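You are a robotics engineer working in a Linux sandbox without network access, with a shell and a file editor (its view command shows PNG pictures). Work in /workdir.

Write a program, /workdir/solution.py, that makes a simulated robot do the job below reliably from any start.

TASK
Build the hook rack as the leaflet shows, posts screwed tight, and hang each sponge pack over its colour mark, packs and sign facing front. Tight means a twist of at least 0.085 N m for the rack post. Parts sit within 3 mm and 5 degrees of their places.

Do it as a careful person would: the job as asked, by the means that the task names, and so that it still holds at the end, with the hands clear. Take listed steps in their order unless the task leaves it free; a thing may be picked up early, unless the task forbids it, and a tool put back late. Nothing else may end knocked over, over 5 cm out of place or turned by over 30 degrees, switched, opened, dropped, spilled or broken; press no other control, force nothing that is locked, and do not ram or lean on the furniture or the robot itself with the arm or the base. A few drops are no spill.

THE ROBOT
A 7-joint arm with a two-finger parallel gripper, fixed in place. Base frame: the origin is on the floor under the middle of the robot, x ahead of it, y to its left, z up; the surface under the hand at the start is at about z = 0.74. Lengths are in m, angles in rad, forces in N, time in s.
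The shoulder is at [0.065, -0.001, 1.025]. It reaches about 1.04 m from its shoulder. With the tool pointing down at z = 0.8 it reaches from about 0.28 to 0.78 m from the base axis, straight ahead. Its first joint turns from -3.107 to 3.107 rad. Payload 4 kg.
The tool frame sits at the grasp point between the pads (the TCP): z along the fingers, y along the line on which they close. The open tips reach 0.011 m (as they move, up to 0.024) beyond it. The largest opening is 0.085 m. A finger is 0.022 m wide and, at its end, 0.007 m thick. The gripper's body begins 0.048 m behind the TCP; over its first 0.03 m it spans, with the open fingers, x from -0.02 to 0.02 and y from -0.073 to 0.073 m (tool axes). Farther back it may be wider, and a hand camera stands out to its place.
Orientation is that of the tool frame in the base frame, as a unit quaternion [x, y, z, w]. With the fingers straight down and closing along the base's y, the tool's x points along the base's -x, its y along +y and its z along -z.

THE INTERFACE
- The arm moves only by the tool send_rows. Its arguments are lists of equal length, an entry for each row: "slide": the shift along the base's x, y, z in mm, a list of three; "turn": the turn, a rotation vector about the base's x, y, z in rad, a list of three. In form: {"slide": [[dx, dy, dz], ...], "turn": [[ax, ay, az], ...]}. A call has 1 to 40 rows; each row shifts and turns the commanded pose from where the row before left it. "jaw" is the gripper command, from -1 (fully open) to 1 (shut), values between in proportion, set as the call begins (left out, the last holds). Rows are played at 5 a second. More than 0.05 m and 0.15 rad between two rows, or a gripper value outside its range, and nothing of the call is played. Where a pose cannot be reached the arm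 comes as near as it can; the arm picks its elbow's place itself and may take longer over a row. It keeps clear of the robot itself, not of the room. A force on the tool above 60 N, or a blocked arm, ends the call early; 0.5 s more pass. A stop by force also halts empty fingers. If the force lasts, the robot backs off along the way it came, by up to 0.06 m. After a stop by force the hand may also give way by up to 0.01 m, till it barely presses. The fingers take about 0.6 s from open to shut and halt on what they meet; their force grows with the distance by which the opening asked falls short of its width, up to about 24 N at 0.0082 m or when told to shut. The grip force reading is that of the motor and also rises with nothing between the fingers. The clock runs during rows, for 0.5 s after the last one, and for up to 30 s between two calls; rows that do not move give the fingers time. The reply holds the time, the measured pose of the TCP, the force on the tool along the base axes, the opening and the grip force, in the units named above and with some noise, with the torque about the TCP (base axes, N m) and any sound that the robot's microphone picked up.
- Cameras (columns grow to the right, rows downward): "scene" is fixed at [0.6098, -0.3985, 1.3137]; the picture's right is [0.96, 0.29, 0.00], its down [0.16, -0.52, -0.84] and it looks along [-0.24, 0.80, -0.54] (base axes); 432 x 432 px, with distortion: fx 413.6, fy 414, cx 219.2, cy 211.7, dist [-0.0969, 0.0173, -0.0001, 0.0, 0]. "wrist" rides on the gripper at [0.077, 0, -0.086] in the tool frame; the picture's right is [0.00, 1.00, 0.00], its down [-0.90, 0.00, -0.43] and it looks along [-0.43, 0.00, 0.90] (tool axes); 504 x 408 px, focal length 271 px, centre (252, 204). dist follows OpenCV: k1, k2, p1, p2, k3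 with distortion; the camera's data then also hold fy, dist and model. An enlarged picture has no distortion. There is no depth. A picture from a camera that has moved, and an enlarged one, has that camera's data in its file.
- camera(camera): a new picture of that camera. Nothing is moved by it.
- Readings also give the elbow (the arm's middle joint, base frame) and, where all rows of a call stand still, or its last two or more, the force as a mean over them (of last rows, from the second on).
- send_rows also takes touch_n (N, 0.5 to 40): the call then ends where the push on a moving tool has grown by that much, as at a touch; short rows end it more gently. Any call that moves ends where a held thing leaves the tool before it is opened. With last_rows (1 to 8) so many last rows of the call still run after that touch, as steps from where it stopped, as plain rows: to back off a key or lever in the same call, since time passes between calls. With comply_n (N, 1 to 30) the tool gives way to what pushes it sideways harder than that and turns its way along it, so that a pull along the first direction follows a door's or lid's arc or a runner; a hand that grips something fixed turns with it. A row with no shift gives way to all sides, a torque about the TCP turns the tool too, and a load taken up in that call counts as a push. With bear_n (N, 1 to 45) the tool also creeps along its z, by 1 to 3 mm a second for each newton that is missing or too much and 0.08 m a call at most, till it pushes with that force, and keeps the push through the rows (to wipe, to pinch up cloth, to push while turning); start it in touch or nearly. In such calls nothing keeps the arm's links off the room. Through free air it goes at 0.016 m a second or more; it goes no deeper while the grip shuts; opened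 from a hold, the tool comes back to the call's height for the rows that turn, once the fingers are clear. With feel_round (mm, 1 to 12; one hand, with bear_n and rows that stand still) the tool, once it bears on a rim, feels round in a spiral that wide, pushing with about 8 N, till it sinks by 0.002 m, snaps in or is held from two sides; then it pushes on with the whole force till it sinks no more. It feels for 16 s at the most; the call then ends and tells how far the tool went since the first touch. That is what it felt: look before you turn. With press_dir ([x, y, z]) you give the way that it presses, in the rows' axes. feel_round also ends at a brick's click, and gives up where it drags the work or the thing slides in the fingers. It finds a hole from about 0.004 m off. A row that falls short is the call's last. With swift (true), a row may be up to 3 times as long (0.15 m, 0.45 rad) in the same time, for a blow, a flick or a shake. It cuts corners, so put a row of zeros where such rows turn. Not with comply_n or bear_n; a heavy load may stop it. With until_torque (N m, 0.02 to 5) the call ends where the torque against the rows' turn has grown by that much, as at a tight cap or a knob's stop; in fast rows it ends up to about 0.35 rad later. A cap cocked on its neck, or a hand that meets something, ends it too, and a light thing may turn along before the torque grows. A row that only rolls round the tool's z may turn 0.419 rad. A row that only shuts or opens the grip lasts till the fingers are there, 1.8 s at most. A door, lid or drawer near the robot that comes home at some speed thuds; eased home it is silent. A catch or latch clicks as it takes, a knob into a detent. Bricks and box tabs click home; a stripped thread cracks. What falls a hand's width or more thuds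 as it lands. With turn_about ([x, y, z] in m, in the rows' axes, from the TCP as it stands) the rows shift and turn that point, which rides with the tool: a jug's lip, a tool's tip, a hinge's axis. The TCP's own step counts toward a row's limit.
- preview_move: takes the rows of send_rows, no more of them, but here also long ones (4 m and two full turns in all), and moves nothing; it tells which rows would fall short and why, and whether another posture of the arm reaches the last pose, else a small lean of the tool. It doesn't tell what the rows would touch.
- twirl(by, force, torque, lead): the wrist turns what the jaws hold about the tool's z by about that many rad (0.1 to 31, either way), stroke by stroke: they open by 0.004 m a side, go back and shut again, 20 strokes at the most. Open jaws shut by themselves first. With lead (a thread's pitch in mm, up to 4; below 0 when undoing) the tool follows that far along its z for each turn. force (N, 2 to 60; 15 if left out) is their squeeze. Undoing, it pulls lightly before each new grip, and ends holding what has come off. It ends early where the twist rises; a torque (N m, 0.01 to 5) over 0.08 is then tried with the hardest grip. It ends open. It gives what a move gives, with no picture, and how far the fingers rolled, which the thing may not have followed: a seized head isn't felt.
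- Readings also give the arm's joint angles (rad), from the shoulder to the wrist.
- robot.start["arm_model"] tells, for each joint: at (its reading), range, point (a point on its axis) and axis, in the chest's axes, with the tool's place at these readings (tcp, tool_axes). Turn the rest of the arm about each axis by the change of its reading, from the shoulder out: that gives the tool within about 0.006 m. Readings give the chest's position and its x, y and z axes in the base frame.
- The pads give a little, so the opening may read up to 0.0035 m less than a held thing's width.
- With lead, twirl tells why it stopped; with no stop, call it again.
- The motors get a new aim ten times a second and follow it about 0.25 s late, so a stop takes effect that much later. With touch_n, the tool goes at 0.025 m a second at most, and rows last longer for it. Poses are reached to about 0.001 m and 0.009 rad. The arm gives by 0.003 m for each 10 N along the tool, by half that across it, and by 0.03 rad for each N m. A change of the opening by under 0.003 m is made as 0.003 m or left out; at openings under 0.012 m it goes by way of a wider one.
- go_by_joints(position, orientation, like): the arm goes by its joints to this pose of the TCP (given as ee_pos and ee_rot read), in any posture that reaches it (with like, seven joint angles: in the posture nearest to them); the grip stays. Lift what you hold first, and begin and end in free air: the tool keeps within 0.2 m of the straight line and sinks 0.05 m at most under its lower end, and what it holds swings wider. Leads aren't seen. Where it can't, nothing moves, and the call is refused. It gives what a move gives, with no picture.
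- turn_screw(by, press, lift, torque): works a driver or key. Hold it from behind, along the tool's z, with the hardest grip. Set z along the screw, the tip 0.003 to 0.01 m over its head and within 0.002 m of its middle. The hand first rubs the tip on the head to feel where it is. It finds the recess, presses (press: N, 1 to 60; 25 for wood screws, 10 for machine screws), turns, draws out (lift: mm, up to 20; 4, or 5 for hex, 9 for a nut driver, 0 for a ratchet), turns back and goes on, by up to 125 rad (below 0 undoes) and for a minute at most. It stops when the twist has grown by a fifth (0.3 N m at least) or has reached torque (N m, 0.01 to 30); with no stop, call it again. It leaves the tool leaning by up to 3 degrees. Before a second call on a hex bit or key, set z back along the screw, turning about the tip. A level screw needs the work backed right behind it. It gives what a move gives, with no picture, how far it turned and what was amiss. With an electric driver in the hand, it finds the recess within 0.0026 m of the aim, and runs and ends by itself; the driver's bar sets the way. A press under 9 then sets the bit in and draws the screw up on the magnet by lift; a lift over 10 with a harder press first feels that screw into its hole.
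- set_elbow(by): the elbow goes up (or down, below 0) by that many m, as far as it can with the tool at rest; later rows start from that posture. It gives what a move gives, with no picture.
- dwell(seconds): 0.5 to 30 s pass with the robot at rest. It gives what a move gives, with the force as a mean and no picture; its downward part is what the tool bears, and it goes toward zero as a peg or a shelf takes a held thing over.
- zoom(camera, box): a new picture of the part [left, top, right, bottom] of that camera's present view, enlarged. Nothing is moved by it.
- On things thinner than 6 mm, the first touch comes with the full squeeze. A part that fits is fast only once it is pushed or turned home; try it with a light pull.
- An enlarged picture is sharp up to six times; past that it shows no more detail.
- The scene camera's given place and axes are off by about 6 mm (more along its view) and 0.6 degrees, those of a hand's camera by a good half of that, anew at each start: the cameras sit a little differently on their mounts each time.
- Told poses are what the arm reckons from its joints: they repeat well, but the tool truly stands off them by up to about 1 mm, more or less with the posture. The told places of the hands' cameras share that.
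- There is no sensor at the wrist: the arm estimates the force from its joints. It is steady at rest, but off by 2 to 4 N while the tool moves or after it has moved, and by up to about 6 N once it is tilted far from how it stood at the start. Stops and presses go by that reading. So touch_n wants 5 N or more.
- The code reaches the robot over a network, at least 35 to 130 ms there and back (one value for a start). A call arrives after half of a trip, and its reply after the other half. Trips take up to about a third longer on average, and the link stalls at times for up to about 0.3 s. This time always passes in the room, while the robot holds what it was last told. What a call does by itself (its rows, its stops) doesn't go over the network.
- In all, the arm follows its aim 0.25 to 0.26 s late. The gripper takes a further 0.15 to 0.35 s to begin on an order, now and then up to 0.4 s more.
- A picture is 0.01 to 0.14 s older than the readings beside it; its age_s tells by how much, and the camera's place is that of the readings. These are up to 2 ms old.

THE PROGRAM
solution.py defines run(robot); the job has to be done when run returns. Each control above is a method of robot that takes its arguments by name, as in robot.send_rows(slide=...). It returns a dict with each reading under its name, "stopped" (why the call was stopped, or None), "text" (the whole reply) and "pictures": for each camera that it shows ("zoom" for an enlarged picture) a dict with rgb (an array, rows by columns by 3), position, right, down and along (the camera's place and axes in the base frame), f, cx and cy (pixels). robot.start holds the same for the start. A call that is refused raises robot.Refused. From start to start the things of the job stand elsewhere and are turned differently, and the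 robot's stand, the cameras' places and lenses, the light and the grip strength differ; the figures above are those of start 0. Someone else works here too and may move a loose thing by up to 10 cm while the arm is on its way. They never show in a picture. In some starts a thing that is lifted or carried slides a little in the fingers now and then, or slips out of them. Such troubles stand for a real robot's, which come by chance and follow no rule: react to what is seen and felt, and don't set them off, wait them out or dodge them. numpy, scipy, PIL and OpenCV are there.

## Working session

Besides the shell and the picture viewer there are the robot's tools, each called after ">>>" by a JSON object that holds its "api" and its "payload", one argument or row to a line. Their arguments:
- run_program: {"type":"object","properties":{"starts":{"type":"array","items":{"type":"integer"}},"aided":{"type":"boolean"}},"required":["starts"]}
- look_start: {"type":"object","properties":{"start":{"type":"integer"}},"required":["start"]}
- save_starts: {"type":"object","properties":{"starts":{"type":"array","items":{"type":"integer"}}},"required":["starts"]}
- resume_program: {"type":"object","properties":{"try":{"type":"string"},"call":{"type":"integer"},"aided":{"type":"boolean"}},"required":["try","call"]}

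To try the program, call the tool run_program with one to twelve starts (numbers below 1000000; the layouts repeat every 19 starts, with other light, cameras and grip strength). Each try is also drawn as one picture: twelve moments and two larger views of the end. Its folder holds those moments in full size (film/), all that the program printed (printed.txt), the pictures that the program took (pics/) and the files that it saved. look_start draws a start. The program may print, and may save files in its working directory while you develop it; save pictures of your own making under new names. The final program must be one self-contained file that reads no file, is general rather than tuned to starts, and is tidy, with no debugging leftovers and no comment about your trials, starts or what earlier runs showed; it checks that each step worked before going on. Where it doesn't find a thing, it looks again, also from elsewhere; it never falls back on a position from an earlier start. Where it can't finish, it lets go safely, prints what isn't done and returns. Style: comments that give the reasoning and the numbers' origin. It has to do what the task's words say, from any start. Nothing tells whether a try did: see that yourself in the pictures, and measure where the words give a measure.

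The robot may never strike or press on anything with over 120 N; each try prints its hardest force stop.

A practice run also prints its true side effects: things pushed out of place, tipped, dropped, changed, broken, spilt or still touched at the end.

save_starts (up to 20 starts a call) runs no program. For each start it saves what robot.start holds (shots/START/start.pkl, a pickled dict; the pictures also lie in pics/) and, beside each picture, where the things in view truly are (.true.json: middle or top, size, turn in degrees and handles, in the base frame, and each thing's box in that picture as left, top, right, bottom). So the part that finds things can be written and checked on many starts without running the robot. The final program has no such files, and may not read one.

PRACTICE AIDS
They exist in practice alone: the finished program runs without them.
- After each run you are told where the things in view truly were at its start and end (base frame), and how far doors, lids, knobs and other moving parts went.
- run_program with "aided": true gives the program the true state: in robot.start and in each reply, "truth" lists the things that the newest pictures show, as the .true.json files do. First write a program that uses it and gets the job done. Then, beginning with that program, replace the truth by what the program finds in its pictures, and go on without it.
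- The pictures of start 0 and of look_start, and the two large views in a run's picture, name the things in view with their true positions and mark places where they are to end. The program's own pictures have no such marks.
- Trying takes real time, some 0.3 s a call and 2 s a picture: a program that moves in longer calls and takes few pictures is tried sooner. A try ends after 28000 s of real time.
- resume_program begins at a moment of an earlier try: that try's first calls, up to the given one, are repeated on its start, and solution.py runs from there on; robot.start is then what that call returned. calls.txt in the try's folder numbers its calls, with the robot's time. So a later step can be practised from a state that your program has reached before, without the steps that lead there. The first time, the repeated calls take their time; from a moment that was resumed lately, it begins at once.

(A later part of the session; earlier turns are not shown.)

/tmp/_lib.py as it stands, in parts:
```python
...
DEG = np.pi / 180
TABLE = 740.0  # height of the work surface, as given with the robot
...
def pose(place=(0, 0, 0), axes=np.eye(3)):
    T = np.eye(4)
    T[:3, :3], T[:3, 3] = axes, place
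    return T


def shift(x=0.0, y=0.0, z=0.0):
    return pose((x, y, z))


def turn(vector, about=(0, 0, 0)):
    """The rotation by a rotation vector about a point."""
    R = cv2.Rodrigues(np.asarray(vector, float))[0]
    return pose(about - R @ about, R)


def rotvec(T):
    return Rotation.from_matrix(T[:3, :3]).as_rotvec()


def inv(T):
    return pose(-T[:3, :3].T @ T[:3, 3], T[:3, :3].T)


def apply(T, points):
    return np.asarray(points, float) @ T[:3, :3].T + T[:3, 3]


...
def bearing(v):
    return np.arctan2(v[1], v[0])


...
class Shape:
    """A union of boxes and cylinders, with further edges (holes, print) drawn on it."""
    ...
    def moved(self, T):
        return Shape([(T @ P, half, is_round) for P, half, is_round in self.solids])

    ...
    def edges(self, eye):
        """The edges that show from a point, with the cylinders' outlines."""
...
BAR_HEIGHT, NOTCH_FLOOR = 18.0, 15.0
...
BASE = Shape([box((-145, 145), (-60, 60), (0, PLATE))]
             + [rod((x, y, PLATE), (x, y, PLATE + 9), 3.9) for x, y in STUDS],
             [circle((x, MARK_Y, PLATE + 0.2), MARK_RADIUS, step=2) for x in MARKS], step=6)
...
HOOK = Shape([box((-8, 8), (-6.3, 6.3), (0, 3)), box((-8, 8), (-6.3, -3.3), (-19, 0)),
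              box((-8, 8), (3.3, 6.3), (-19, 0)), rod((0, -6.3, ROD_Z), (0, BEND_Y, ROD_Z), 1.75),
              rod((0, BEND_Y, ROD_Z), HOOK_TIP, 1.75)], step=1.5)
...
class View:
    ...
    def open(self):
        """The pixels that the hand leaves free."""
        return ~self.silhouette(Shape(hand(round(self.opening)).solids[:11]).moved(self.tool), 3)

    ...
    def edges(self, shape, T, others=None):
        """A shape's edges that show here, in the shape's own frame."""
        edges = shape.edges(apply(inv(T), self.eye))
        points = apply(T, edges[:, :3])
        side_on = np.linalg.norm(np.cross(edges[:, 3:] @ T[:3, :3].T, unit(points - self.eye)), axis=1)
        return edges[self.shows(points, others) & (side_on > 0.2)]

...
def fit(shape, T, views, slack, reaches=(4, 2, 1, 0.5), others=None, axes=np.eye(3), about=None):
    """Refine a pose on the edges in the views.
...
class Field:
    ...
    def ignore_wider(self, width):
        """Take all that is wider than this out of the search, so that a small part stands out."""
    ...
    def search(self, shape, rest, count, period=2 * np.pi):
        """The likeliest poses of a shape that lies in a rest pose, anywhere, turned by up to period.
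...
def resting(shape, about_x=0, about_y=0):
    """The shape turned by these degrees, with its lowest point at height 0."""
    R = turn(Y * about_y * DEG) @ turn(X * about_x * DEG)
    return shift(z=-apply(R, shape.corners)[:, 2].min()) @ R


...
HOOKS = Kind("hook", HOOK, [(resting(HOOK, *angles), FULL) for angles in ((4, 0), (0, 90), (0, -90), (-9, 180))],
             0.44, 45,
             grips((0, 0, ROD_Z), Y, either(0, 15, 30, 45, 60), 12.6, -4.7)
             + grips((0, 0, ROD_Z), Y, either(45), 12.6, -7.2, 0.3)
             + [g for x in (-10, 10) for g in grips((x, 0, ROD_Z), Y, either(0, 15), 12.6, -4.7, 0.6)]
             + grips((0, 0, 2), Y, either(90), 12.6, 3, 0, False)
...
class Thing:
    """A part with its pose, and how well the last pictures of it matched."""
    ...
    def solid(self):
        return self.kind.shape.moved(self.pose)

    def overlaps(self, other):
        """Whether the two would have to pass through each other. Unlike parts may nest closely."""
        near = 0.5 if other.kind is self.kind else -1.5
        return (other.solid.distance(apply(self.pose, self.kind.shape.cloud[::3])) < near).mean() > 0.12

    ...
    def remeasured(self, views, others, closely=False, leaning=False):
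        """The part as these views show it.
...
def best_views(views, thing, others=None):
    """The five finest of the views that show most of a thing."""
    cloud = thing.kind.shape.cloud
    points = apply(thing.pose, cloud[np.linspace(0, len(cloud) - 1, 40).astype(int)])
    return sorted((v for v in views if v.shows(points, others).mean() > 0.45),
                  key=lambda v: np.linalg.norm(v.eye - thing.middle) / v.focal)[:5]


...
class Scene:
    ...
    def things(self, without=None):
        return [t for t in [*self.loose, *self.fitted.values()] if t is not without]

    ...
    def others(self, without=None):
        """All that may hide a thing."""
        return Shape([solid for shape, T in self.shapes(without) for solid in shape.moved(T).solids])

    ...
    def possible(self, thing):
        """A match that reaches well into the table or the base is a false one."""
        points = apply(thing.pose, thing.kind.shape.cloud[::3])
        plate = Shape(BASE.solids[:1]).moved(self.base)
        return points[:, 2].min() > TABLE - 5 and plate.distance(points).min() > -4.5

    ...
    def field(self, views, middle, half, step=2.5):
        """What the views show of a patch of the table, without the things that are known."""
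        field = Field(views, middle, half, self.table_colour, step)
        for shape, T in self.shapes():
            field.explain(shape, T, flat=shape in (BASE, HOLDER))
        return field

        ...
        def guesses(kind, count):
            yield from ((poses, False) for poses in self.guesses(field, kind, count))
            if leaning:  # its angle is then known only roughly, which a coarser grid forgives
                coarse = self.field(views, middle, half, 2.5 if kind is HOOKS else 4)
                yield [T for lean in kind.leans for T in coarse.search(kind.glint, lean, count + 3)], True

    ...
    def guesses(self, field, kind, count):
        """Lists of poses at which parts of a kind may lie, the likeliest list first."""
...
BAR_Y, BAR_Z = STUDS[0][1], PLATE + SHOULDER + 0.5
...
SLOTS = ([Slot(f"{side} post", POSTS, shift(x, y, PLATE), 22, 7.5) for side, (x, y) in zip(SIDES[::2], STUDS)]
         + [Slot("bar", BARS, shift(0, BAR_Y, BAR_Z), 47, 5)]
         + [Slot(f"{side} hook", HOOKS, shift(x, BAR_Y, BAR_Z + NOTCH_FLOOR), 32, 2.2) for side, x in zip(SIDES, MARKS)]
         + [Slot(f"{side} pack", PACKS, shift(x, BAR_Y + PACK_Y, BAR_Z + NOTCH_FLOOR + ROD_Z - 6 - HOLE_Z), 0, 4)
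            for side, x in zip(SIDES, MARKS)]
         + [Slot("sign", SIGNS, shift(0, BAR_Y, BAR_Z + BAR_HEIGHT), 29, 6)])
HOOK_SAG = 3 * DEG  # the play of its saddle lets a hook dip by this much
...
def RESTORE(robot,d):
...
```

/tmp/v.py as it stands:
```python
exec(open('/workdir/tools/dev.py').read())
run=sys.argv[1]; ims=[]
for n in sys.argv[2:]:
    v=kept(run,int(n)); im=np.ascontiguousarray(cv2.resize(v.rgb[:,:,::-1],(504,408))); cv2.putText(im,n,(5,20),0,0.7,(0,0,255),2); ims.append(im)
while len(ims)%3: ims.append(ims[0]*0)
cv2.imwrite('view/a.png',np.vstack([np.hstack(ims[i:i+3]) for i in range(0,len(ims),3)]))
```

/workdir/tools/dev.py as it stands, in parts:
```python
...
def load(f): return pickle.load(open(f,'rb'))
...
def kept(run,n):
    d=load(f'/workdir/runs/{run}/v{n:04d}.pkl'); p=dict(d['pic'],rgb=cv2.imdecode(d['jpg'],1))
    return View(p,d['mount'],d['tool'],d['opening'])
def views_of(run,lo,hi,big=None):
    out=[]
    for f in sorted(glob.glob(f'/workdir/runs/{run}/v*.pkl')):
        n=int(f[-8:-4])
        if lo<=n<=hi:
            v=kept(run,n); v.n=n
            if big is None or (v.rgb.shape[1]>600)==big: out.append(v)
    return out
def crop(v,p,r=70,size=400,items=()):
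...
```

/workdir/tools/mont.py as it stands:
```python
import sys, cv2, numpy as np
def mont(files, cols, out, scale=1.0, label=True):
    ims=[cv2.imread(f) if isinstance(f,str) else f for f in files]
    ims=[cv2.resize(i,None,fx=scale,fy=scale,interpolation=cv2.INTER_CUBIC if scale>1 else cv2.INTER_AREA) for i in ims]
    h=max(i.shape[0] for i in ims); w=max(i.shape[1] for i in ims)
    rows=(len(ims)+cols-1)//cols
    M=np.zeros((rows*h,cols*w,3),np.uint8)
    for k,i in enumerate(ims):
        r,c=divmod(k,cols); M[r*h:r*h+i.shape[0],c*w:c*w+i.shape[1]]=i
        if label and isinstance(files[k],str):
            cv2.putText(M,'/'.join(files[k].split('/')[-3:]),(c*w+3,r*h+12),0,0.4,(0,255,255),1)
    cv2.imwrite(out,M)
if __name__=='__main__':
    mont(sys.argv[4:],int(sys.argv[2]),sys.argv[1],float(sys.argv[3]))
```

```bash
cd /workdir; sed -n '152,158p;180,189p' runs/031_start1/log.txt | cut -c1-250; sed -n '334,350p' runs/031_start1/calls.txt | cut -c1-220; cat src/f_arm.py; python3 /tmp/v.py 031_start1 334 352 361 419 421 422
```

```text
[335] shove hook [49.29 -8.41 -0.02] [-0.78  0.13 -0.62] [692.01   0.72   1.68   0.83]
[343] TROUBLE there is no clear way for the hand 
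[344] TROUBLE there is no clear way for the hand 
[345] TROUBLE there is no clear way for the hand 
[346] TROUBLE there is no clear way for the hand 
[356] close hook [515.4 363.6 760.3] yaw -41.6 z[-0.81 -0.58 -0.03] 0.54 [-2.92 -3.3  -0.83]
[356] SNAP 5 5 time 858.0
[408] plan hook True 3.65 (12.6, 28.6, array([ 0.71,  0.  , -0.71]), array([690.76,   0.64,   1.61,   0.99]), array([560.84,  -0.78,   1.29,   2.26]))
[411] hover 15 [647.9  80.6 748.7] yaw -180.0 z[ 0.03  1.   -0.  ] 0.73
[413] hover 0 [647.7  80.6 748.8] yaw -180.0 z[ 0.03  1.   -0.  ] 0.7
[415] closed 12.9 30.5 [ 0.3 -2.1  1.2]
[417] hold [0.03 0.23 0.02] [-0.12  0.73  0.1 ] 0.73
[419] hold [-0.59  0.25  0.76] [-0.01  0.61  0.03] 0.68
[421] hold [-2.35  0.26  2.54] [-0.04 -2.12  0.09] 0.68
[422] rack [ 2.05 -2.66 -0.01] 0.92 0.23
[422] TROUBLE the rack isn't where it was 
[424] stopped [656.  120.6 767.4] [-0.4  3.3  0.7] 12.9 stopped in row 16: the force on the tool changed by as much as was asked; the commanded po None
334 790.1 s camera
335 790.2 s zoom
336 812.4 s send_rows
337 819.5 s send_rows
338 824.2 s send_rows
339 825.3 s send_rows
340 829.7 s send_rows
341 831.0 s send_rows
342 835.7 s send_rows
343 837.3 s send_rows
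344 839.9 s send_rows
345 841.5 s send_rows
346 843.1 s send_rows
347 844.7 s send_rows
348 852.5 s send_rows
349 852.5 s camera
350 852.6 s zoom

# ---------------------------------------------------------------- moving the arm

def tool_axes(yaw, pitch=0.0):
    """Fingers down with the camera on the side of yaw; pitch tips the fingers toward that side."""
    return (turn(Z * yaw) @ turn(-Y * pitch))[:3, :3] @ np.diag([1.0, -1.0, -1.0])


def tool_yaw(T):
    """The tool's turn about the vertical, whatever its lean."""
    return np.arctan2(T[1, 0] + T[0, 1], T[0, 0] - T[1, 1])


def glide(a, b, speed, spin=None, roll=0.0, bow=np.zeros(3)):
    """One pose a row from a to b, easing in and out. speed is the peak in mm a row.

    spin is the turn about the vertical, for when it isn't to go the short way round. roll may add a
    whole turn about the fingers. bow is how far the way's middle lies off the straight line.
    """
    spin = wrap(tool_yaw(b) - tool_yaw(a)) if spin is None else spin
    lean = rotvec(inv(a) @ turn(-Z * spin) @ b)
    way = b[:3, 3] - a[:3, 3]
    # A row may turn 0.15 rad; the easing's peak is 1.5 times its mean.
    n = int(1.5 * max(np.linalg.norm(way + 2 * bow) / speed, (abs(spin) + abs(roll) + np.linalg.norm(lean)) / 0.14)) + 1
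    shares = [t * t * (3 - 2 * t) for t in np.arange(1, n + 1) / n]
    return [pose(a[:3, 3] + s * way + 4 * s * (1 - s) * bow,
                 (turn(Z * spin * s) @ a @ turn(lean * s) @ turn(Z * roll * s))[:3, :3]) for s in shares]


LEAST_BACK = 30      # the hand starts and ends a grip at least this far back along its fingers
HIGH = TABLE + 350   # at this height the hand is well above everything, the leaflet too


class Arm:
    """The robot's controls in terms of tool poses."""

    def __init__(self, robot):
        self.robot = robot
        self.note(robot.start)
        model = robot.start["arm_model"]
        joints = 1000 * (np.array(model["point"]) + robot.start["chest position"])
        self.shoulder = np.array([*joints[0, :2], joints[1, 2]])
        self.upper, self.fore, self.wrist = (np.linalg.norm(a - b) for a, b in (
            (joints[1], joints[3]), (joints[3], joints[5]), (joints[5], self.tool[:3, 3])))
        self.mount = np.eye(4)  # how the wrist camera truly sits, seen from where it is told to
        self.whole = View(robot.start["pictures"]["wrist"])
        self.size = np.array(self.whole.rgb.shape[1::-1])
        self.lens = inv(self.tool) @ self.whole.told

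    def note(self, reply):
        self.reply = reply
        self.tool = pose(1000 * np.array(reply["ee_pos"]), Rotation.from_quat(reply["ee_rot"]).as_matrix())
        self.opening = 1000 * reply["grip_width"]
        self.force = np.array(reply["contact_force"])
        return reply["stopped"]

    def azimuth(self, T):
        return bearing(T[:3, 3] - self.wrist * T[:3, 2] - self.shoulder)

    def posture(self, T):
        """The wrist's distance from the shoulder, and the last three joints' angles with the elbow on top."""
        x, z = T[:3, 0], T[:3, 2]
        span = T[:3, 3] - self.wrist * z - self.shoulder
        d = np.linalg.norm(span)
        out, aside = span / d, heading(bearing(span) + np.pi / 2)
        along = min((d * d + self.fore ** 2 - self.upper ** 2) / (2 * d * self.fore), 1)
        forearm = along * out - np.sqrt(max(1 - along ** 2, 0)) * cross(out, aside)
        hinge = unit(cross(forearm, z))
        return (d, np.arctan2(-z @ aside, z @ cross(aside, forearm)), angle_between(forearm, z),
                np.arctan2(x @ hinge, x @ cross(z, hinge)))

    def cramped(self, T):
        """By how much a pose is too near the robot to be easy; 50 mm nearer still it can't be reached."""
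        wrist, tcp = T[:3, 3] - self.wrist * T[:3, 2] - self.shoulder, T[:2, 3] - self.shoulder[:2]
        return max(0, 370 - np.linalg.norm(wrist), 230 - np.linalg.norm(tcp))

    def strain(self, T):
        """0 for an easy pose, more near the joints' limits, infinite out of reach."""
        (d, twist, bend, roll), cramped = self.posture(T), self.cramped(T)
        # The wrist bends by 2.04 at most, and flips over if it is led past straight.
        if not (cramped < 50 and d < self.upper + self.fore - 12 and 0.25 < bend < 1.9 and abs(twist) < 2.1):
            return np.inf
        # A straight elbow makes the joints whirl; the last joint stops at 3.05.
        return (max(cramped, d - 690) / 30 + max(0, 0.5 - bend) * 4 + max(0, bend - 1.6) * 3
                + max(0, abs(twist) - 1.3) * 2 + max(0, abs(roll) - 2.3) * 1.5)

    def can_follow(self, poses):
        """Whether all are within reach, without winding up the last joint. The elbow lends it a little."""
        rolls = np.unwrap([self.reply["joint angles"][6], *(self.posture(T)[3] for T in poses)])
        return all(self.strain(T) < np.inf for T in poses) and abs(rolls[-1]) < 3.25 and np.abs(rolls).max() < 3.5

    def raise_elbow(self):
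        """The elbow drifts sideways as the hand turns, until some joint meets its limit."""
        if abs(self.reply["joint angles"][2]) > 0.7 and abs(self.posture(self.tool)[3]) < 2.8:
            t, q, T = self.reply['time_s'], self.reply['joint angles'], self.tool  #DBG
            self.note(self.robot.set_elbow(by=0.3))
            LOG('elbow', round(self.reply['time_s'] - t, 1), q, self.reply['joint angles'], (self.tool - T)[:3, 3])

    @property
    def flipped(self):
        _, _, elbow, _, twist, bend, _ = self.reply["joint angles"]
        return abs(elbow) > 2.2 or abs(twist) > 2.4 or bend < 0

    def play(self, poses, rest=2, **options):
        """Go through the poses, one a row, then rest for some rows. Tells why it was stopped."""
        poses = [self.tool, *poses]
        poses += poses[-1:] * rest
        slides = [(b[:3, 3] - a[:3, 3]).tolist() for a, b in zip(poses, poses[1:])]
        turns = [rotvec(b @ inv(a)).tolist() for a, b in zip(poses, poses[1:])]
        for i in range(0, len(slides), 40):
            stopped = self.note(self.robot.send_rows(slide=slides[i:i + 40], turn=turns[i:i + 40], **options))
            if stopped:
                LOG('stopped', self.tool[:3, 3], self.force, self.opening, stopped[:90], self.reply.get('sound'))
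                return stopped
        return None

    def move(self, goal, speed=20, **options):
        return self.play(glide(self.tool, goal, speed), **options)

    def jaws(self, opening):
        self.play([], rest=1, jaw=float(np.clip(1 - opening / 42.5, -1, 1)))

    def view(self, picture):
        view = View(picture, self.mount, opening=self.opening)
        view.tool = view.told @ inv(self.lens)
        KEEP(view, picture)
        return view

    def zoom(self, low, high):
        return self.robot.zoom(camera="wrist", box=np.round([*low, *high]).astype(int).tolist())["pictures"]["zoom"]

    def picture(self):
        return self.view(self.robot.camera(camera="wrist")["pictures"]["wrist"])

    def close_up(self, points):
        """A picture enlarged to frame the points."""
        self.whole.told = self.tool @ self.lens
        self.whole.remount(self.mount)
        pixels = np.clip(self.whole.project(points)[0], 0, self.size)
        half = self.size / 2 * np.clip(((np.ptp(pixels, axis=0) + 24) / self.size).max(), 0.25, 1)
        middle = np.clip((pixels.min(0) + pixels.max(0)) / 2, half, self.size - half)
        return self.view(self.zoom(middle - half, middle + half))

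    def mosaic(self):
        """The whole view twice as fine, put together from its enlarged quarters."""
        half = self.size / 2
        tiles = [[self.zoom(half * (i, j), half * (i + 1, j + 1)) for i in (0, 1)] for j in (0, 1)]
        return self.view(dict(tiles[0][0], rgb=stitch(*(tile["rgb"] for row in tiles for tile in row))))

    def viewpoint(self, eye, yaw, pitch):
        """The tool pose that puts the camera at a place: further out if that is too near, leant if it is too far."""
        T = pose(axes=tool_axes(yaw, pitch * DEG))
        T, out = pose(eye - (T @ self.lens)[:3, 3]) @ T, pose(10 * heading(bearing(eye - self.shoulder)))
        while self.cramped(T):
            T = out @ T
        return self.within_reach(T, (T @ self.lens)[:3, 3])

    def within_reach(self, T, about):
        """The pose, leant in or out about a point as far as the arm needs to reach it with ease."""
        axis = np.cross(heading(bearing(about - self.shoulder)), Z)
        leans = sorted(range(-20, 45, 4), key=abs)
        return min((turn(axis * lean * DEG, about) @ T for lean in leans), key=lambda P: max(self.strain(P), 0.3))

    def drawn_back(self, T, by):
        """The pose drawn back along the fingers by that much, or as far as the arm's reach allows."""
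        poses = [T @ shift(z=-back) for back in np.linspace(by, LEAST_BACK, 5)]
        return min(poses, key=lambda P: max(self.strain(P), 0.8))

    def unwind(self):
        """Go high over the table by the joints, into the plain posture with the elbow up."""
        self.move(shift(z=max(0, HIGH - self.tool[2, 3])) @ self.tool, 40)
        azimuth = self.azimuth(self.tool)
        for radius in (430, 560):
            T = pose(self.shoulder + radius * heading(azimuth) + 65 * Z, tool_axes(azimuth, 15 * DEG))
            try:
                return self.note(self.robot.go_by_joints(position=(T[:3, 3] / 1000).tolist(),
                                                         orientation=Rotation.from_matrix(T[:3, :3]).as_quat().tolist(),
                                                         like=[float(azimuth), 0.0, 0.0, 1.8, 0.0, 1.0, 0.0]))
            except self.robot.Refused:  # further out the joints have more room
                self.move(pose(150 * heading(azimuth)) @ self.tool, 40)
                self.raise_elbow()
        raise Trouble("the arm can't find back to its plain posture")
```

View /workdir/view/a.png

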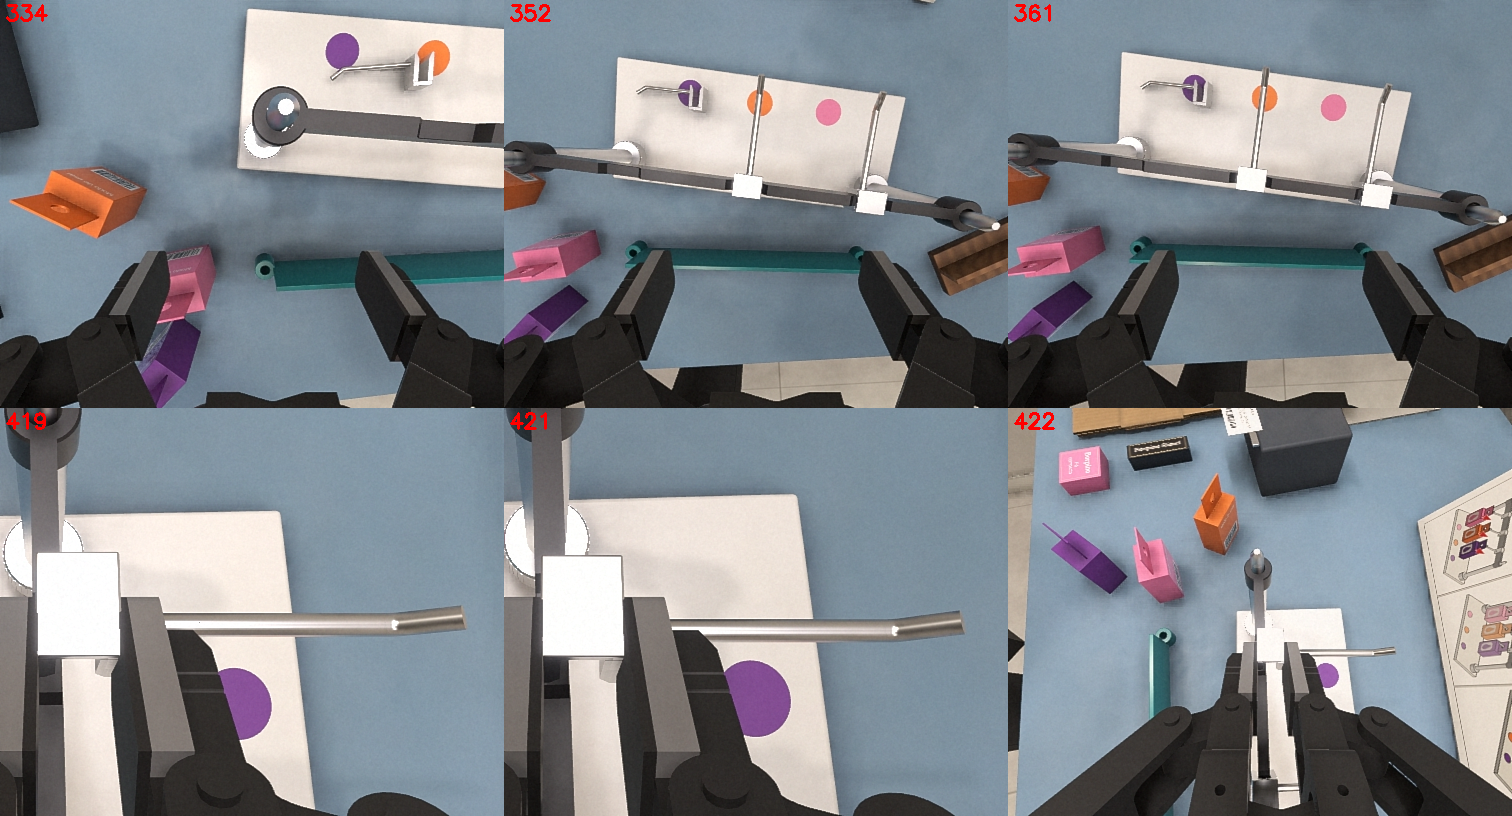

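```bash
cd /workdir; cat > /tmp/t1.py <<'E'
exec(open('/workdir/tools/dev.py').read())
run='031_start1'
job=RESTORE(None,load(f'runs/{run}/snap5_5.pkl')); s=job.scene
ims=[]
for n in (331,334,352,355,358,361,372,375,378,381,384,404,422):
    try: v=kept(run,n)
    except Exception: continue
    parts=[solid for thing in s.fitted.values() for solid in thing.solid.moved(inv(s.base)).solids]
    rack=Shape(BASE.solids+parts,BASE.drawn,3)
    B,sc=fit(rack,s.base,[v],(5,5,.1,.01,.01,2),(8,4,2,1.5,.7,.5))
    print(n,apply(inv(s.base),B[:3,3]),round(rotvec(B@inv(s.base))[2]/DEG,2),round(sc,2))
E
python3 /tmp/t1.py; sed -n '165,167p' runs/031_start1/log.txt | cut -c1-200;  sed -n '362,372p' runs/031_start1/calls.txt; ls runs/031_start1 | grep -E "v03[678]"| tr '\n' ' '
```

```text
331 [ 0.69  0.13 -0.12] -0.05 0.75
334 [-0.37  0.5  -0.08] -0.02 0.78
352 [ 2.28  3.27 -0.15] 1.44 0.66
355 [1.73 4.06 0.2 ] 1.41 0.7
358 [ 1.21  3.55 -0.11] 1.48 0.72
361 [ 2.2   3.18 -0.22] 1.45 0.68
372 [ 2.11  3.27 -0.25] 1.44 0.64
375 [ 1.11  3.76 -0.19] 1.39 0.73
378 [ 1.14  3.53 -0.15] 1.47 0.72
381 [ 2.22  3.37 -0.21] 1.44 0.68
384 [1.79 3.88 0.29] 1.38 0.7
404 [2.94 0.91 0.  ] 0.78 0.56
422 [ 1.98  2.88 -0.13] 1.7 0.55
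[362] shove hook [-10.65 -16.93   0.02] [ 0.04  0.25 -0.97] [676.66  -0.07   1.44  -0.63]
[376] close hook [530.  369.7 768. ] yaw -9.7 z[-0.45 -0.89 -0.1 ] 0.34 [-15.64  -1.5    3.05]
[376] stock sign430,226,765:0.83 pack309,377,785:0.70 pack236,345,785:0.71 pack326,466,785:0.70 holder615,21,760:0.78 hook513,388,760:0.48
362 865.8 s zoom
363 881.4 s send_rows
364 886.3 s send_rows
365 890.8 s send_rows
366 891.9 s send_rows
367 894.5 s send_rows
368 895.8 s send_rows
369 900.3 s send_rows
370 901.7 s send_rows
371 906.1 s send_rows
372 906.2 s camera
v0361.pkl v0362.pkl v0372.pkl v0373.pkl v0375.pkl v0376.pkl v0378.pkl v0379.pkl v0381.pkl v0382.pkl v0384.pkl v0385.pkl v0388.pkl 
```

```bash
cd /workdir; grep -n -v -E "elbow|twirl|hover|rack " runs/031_start5/log.txt | cut -c1-230 | sed -n '/INJECT/,$p' | head -48; tail -1 runs/031_start5/log.txt
```

```text
68:[200] INJECT hook [-70.  34. 215.]
69:[200] stopped [452.4 540.2 954.6] [ 1.2 -0.6  0.5] 24.7 test drop None
70:[200] TROUBLE the arm stopped: test drop 
71:[212] close hook [453.6 538.9 762.5] yaw -55.9 z[-0.04 -0.06  1.  ] 0.03 [ 1.02 -0.68  3.05]
72:[212] stock sign387,355,767:0.87 pack175,485,785:0.77 pack341,673,786:0.74 pack249,586,786:0.75 holder587,230,761:0.76 hook580,210,771:0.57 hook622,196,771:0.56
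73:[243] stock sign387,355,766:0.80 pack175,485,786:0.75 pack341,673,785:0.77 pack249,586,785:0.74 holder586,230,761:0.79 hook579,210,771:0.60 hook622,196,770:0.59
74:[252] stock sign387,355,766:0.80 pack175,485,786:0.75 pack341,673,785:0.77 pack249,586,785:0.74 holder586,230,761:0.79 hook579,210,771:0.60 hook622,196,770:0.59 hook742,537,752:0.45
75:[252] SNAP 3 1 time 635.9
76:[258] close hook [588.8 236.7 780.2] yaw -18.2 z[-0.01 -0.05  1.  ] 0.66 [ 0.49 -0.13 -0.74]
77:[258] plan hook True 1.81 (12.6, 28.6, array([ 0.,  0., -1.]), array([574.58,  -0.06,   0.88,  -0.68]), array([693.84,   0.  ,   1.45,  -1.91]))
80:[265] closed 12.7 37.1 [-1.1  0.   0.9]
81:[267] hold [ 0.03  0.11 -0.31] [-0.1   0.6  -0.02] 0.62
82:[269] INJECT hook [-70.  35. 214.]
83:[269] stopped [452.8 540.4 953.5] [ 0.  -1.8  0.6] 24.7 test drop None
84:[269] TROUBLE the arm stopped: test drop 
85:[281] close hook [456.5 544.6 760.3] yaw -53.7 z[-0.05  0.04  1.  ] 0.04 [4.16 2.77 2.38]
86:[281] stock sign387,355,767:0.87 pack175,485,786:0.75 pack341,673,785:0.77 pack249,586,786:0.77 holder587,230,761:0.78 hook622,196,770:0.59 hook742,537,752:0.45 hook391,547,757:0.45
87:[281] SNAP 3 2 time 691.1
88:[287] close hook [631.4 222.6 780.3] yaw -18.2 z[-0.02 -0.06  1.  ] 0.67 [ 0.04 -0.2   0.18]
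89:[287] plan hook True 2.08 (12.6, 28.6, array([ 0.,  0., -1.]), array([606.97,  -0.06,   0.96,  -0.63]), array([693.84,   0.  ,   1.45,  -1.91]))
92:[294] closed 12.7 37.0 [ 0.2 -1.5  1. ]
93:[296] hold [0.02 0.17 0.19] [-0.16  0.47  0.12] 0.67
94:[298] hold [-0.02  0.18 -0.08] [-0.21 -0.35  0.12] 0.67
95:[300] hold [-0.03  0.1   0.17] [-0.2   0.96  0.04] 0.67
97:[302] stopped [453.9 540.7 924.2] [0.2 0.3 2. ] 12.7 stopped in row 11: the force on the tool changed by as much as was asked; the commanded po None
98:[303] hold [-0.07  0.2  -0.05] [-0.25  1.5   0.04] 0.61
99:[303] short 21.9 21.91 [0.2 0.3 2. ] 12.7
100:[305] hold [-0.08  0.02  0.01] [-0.24  1.52  0.05] 0.65
102:[307] stopped [454.4 540.6 924. ] [-0.1  0.2  0.3] 12.7 stopped in row 11: the force on the tool changed by as much as was asked; the commanded po None
103:[308] hold [-0.09  0.39 -0.04] [-0.39  2.04  0.15] 0.58
104:[308] short 21.72 21.72 [-0.1  0.2  0.3] 12.7
105:[310] hold [-0.12  0.11 -0.06] [-0.29  1.14  0.22] 0.63
107:[312] stopped [452.5 539.3 923.8] [-0.2 -1.   1.7] 12.7 stopped in row 11: the force on the tool changed by as much as was asked; the commanded po None
108:[313] hold [-0.14  0.12 -0.04] [-0.3   1.99  0.27] 0.62
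109:[313] short 21.6 21.6 [-0.2 -1.   1.7] 12.7
110:[315] hold [-0.16 -0.04  0.1 ] [-0.21  1.83  0.24] 0.64
112:[317] stopped [453.9 538.8 924.3] [-0.4 -1.5  2.7] 12.7 stopped in row 10: the force on the tool changed by as much as was asked; the commanded po None
113:[318] hold [-0.18  0.12  0.25] [-0.26  2.8   0.31] 0.58
114:[318] short 21.89 21.91 [-0.4 -1.5  2.7] 12.7
115:[320] hold [-0.21 -0.04  0.12] [-0.25  1.92  0.46] 0.65
117:[322] stopped [452.6 540.8 924.3] [ 0.2 -0.6  2.1] 12.7 stopped in row 12: the force on the tool changed by as much as was asked; the commanded po None
118:[323] hold [-0.19  0.05  0.35] [-0.37  2.39  0.49] 0.6
119:[323] short 21.85 21.86 [ 0.2 -0.6  2.1] 12.7
120:[325] hold [-0.23  0.13 -0.04] [-0.35  1.96  0.6 ] 0.65
122:[327] stopped [453.3 540.6 924.2] [-0.8 -1.3  2.1] 12.7 stopped in row 11: the force on the tool changed by as much as was asked; the commanded po None
123:[328] hold [-0.28  0.07 -0.05] [-0.27  2.4   0.6 ] 0.61
124:[328] short 22.23 22.24 [-0.8 -1.3  2.1] 12.7
125:[330] hold [-0.26  0.09  0.38] [-0.21  2.14  0.53] 0.66
[489] TRUE bar[0,34,141]y0t0 hook[-69,6,137]y0t3 hook[-112,-10,18]y43t90 hook[-76,-105,10]y115t4 pack[-225,-105,45]y-9t0 pack[-243,20,45]y-153t0 pack[-185,-224,45]y-109t0 sign[44,-125,26]y15t0 post[-125,36,91]y-159t0 post[125,34,91]y-131t0
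```

```bash
cd /workdir; cat > /tmp/t2.py <<'E'
exec(open('/workdir/tools/dev.py').read())
run='031_start5'
job=RESTORE(None,load(f'runs/{run}/snap3_1.pkl')); s=job.scene
s.loose=s.loose[:-1]
T=s.base@SLOTS[3].place@turn(X*HOOK_SAG)
ims=[]
for lo,hi,big in ((201,212,False),(213,243,True)):
    V=views_of(run,lo,hi,big)
    V=[v for v in V if v.focal<600]
    t=Thing(HOOKS,T)
    bv=best_views(V,t,s.others())
    print([v.n for v in V],[v.n for v in bv])
    if bv:
      for x in (-77,-70,-63):
        t=Thing(HOOKS,s.base @ shift(x, BAR_Y, BAR_Z + NOTCH_FLOOR + 1.5) @ turn(X * HOOK_SAG))
        n=t.remeasured(bv,s.others()); print(x,n.score,apply(inv(T),n.pose[:3,3]),s.possible(n),[n.overlaps(o) for o in s.things()])
    ims+=[crop(v,t.middle,90,300,[(HOOK,T)]) for v in V]
while len(ims)%5: ims.append(ims[0]*0)
cv2.imwrite('view/a.png',np.vstack([np.hstack(ims[i:i+5]) for i in range(0,len(ims),5)]))
E
python3 /tmp/t2.py
```

```text
[205, 208, 211] [211]
-77 0.22906499581597242 [-4.39  0.56  1.9 ] True [np.False_, np.False_, np.False_, np.False_, np.False_, np.False_, np.False_, np.False_, np.False_, np.False_]
-70 0.6240934744283493 [-0.74 -0.15  0.06] True [np.False_, np.False_, np.False_, np.False_, np.False_, np.False_, np.False_, np.False_, np.False_, np.False_]
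-63 0.024263434195466182 [5.35 0.44 1.17] True [np.False_, np.False_, np.False_, np.False_, np.False_, np.False_, np.False_, np.False_, np.False_, np.False_]
[218, 223, 228, 233, 238, 243] [223]
-77 0.34398743436137913 [-4.3   0.29  4.61] True [np.False_, np.False_, np.False_, np.False_, np.False_, np.False_, np.False_, np.False_, np.False_, np.False_]
-70 0.6694428893708972 [-0.32 -0.08 -0.59] True [np.False_, np.False_, np.False_, np.False_, np.False_, np.False_, np.False_, np.False_, np.False_, np.False_]
-63 0.3331756174761974 [3.72 0.1  2.91] True [np.False_, np.False_, np.False_, np.False_, np.False_, np.False_, np.False_, np.False_, np.False_, np.False_]
```

View /workdir/view/a.png

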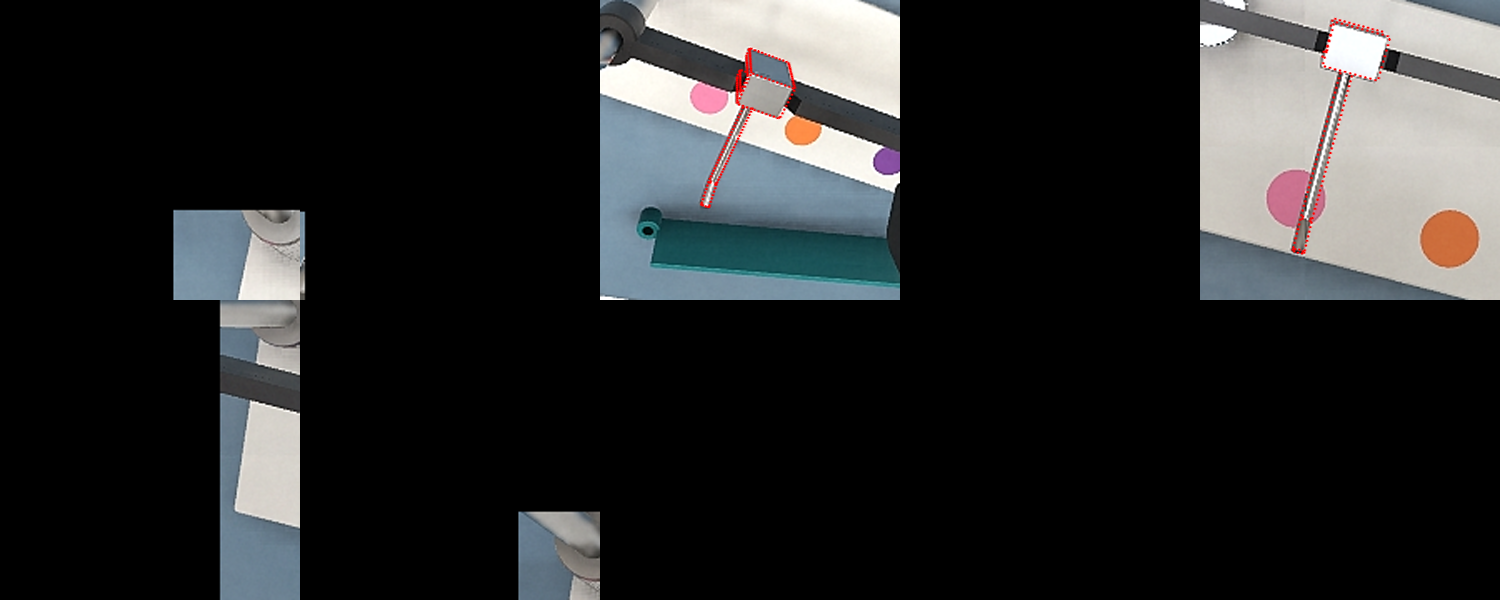

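```bash
cd /workdir; cat > /tmp/t3.py <<'E'
exec(open('/workdir/tools/dev.py').read())
run='031_start17'
job=RESTORE(None,load(f'runs/{run}/snap5_4.pkl')); s=job.scene
s.loose=[t for t in s.loose if t.kind is not HOOKS]
V=[kept(run,n) for n in (694,697,700)]
true=apply(s.base,(-2,-152,29))
patch=pose((*true[:2],TABLE))@turn(Z*bearing(true-job.arm.shoulder))
f=s.field(V,patch,(170,170)); f.ignore_wider(26)
o=s.others()
def show(name,poses,leaning):
    out=[]
    for T in poses:
        t=Thing(HOOKS,T); bv=best_views(V,t,o)
        if len(bv)>1:
            n=t.remeasured(bv,o,leaning=leaning)
            if s.possible(n) and not any(map(n.overlaps,s.things())):
                vis=sum(len(v.edges(HOOK,n.pose,o)) for v in bv)/sum(len(v.edges(HOOK,n.pose)) for v in bv)
                out.append((round(n.score,2),round(vis,2),len(bv),(n.middle-true).round(),n))
    out.sort(key=lambda x:-x[0]); print(name,[x[:4] for x in out[:2]]); return out[:1]
best=[]
for i,poses in enumerate(s.guesses(f,HOOKS,1)): best+=show(i,poses,False)
c=s.field(V,patch,(170,170))
for a in list(itertools.product((-60,-35,35,60),(0,90,-90,180))):
    best+=show(a,c.search(HOOK,resting(HOOK,*a),4),True)
best.sort(key=lambda x:-x[0])
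cv2.imwrite('view/a.png',np.vstack([np.hstack([crop(v,b[4].middle,60,330,[(HOOK,b[4].pose)]) for v in V]) for b in best[:3]]))
E
time python3 /tmp/t3.py
```

```text
0 []
1 []
2 [(np.float64(0.37), 0.92, 2, array([-63.,  91., -18.])), (np.float64(0.37), 0.91, 2, array([-54.,  83., -15.]))]
3 [(np.float64(0.27), 0.77, 2, array([ 36.,  -5., -22.])), (np.float64(0.27), 0.76, 2, array([ 36.,  -5., -25.]))]
4 [(np.float64(0.29), 0.76, 2, array([-88.,  78., -19.])), (np.float64(0.25), 0.76, 2, array([-89.,  79., -20.]))]
5 [(np.float64(0.3), 0.85, 2, array([-21.,  51., -20.])), (np.float64(0.3), 0.86, 2, array([-51.,  82., -22.]))]
6 [(np.float64(0.37), 0.92, 2, array([-63.,  92., -18.])), (np.float64(0.36), 0.91, 2, array([-49.,  78., -16.]))]
7 [(np.float64(0.27), 0.76, 2, array([ 36.,  -5., -25.])), (np.float64(0.24), 0.99, 2, array([-13.,  30., -17.]))]
8 [(np.float64(0.23), 0.97, 2, array([ 36., -18., -10.])), (np.float64(0.22), 0.84, 2, array([ 36., -20., -22.]))]
9 [(np.float64(0.28), 0.79, 2, array([ 34., -10.,  -8.])), (np.float64(0.28), 0.82, 2, array([-64.,  91.,  -9.]))]
(-60, 0) []
(-60, 90) [(np.float64(0.12), 1.0, 2, array([-12.,  28., -17.])), (np.float64(0.1), 0.68, 3, array([ -1.,  26., -18.]))]
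(-60, -90) [(np.float64(0.2), 0.85, 2, array([ 30., -11., -17.])), (np.float64(0.2), 0.85, 2, array([ -7.,  38., -24.]))]
(-60, 180) [(np.float64(0.44), 0.95, 2, array([1., 1., 1.]))]
(-35, 0) [(np.float64(0.2), 1.0, 2, array([ 3., 15.,  8.])), (np.float64(0.11), 1.0, 2, array([-174.,   27.,    1.]))]
(-35, 90) [(np.float64(0.14), 0.99, 2, array([-12.,  28., -16.])), (np.float64(0.1), 0.89, 3, array([-20., -18., -19.]))]
(-35, -90) [(np.float64(0.2), 0.86, 2, array([ 36., -19., -19.])), (np.float64(0.19), 0.93, 2, array([ 28., -11., -22.]))]
(-35, 180) [(np.float64(0.34), 0.94, 2, array([-6., 33., -7.])), (np.float64(0.18), 0.75, 2, array([ 1., 17., -8.]))]
(35, 0) [(np.float64(0.3), 0.75, 2, array([-8., 30., -6.]))]
(35, 90) [(np.float64(0.14), 1.0, 2, array([-13.,  28., -15.])), (np.float64(0.14), 0.69, 3, array([ -6.,  21., -20.]))]
(35, -90) [(np.float64(0.26), 0.76, 2, array([-91.,  80., -24.])), (np.float64(0.2), 0.92, 2, array([ 28., -11., -23.]))]
(35, 180) [(np.float64(0.15), 1.0, 2, array([-159.,   26.,    6.])), (np.float64(0.11), 1.0, 2, array([-152.,   12.,   -1.]))]
(60, 0) [(np.float64(0.53), 0.97, 2, array([-0., -0.,  3.])), (np.float64(0.09), 1.0, 2, array([-166.,   20.,    3.]))]
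(60, 90) [(np.float64(0.25), 0.98, 2, array([-13.,  30., -16.]))]
(60, -90) [(np.float64(0.2), 0.96, 2, array([ 28., -13., -20.])), (np.float64(0.12), 0.92, 2, array([  0.,  25., -14.]))]
(60, 180) [(np.float64(0.24), 1.0, 2, array([-170.,   18.,   10.]))]
real	0m16.060s
user	0m16.006s
sys	0m0.110s
```

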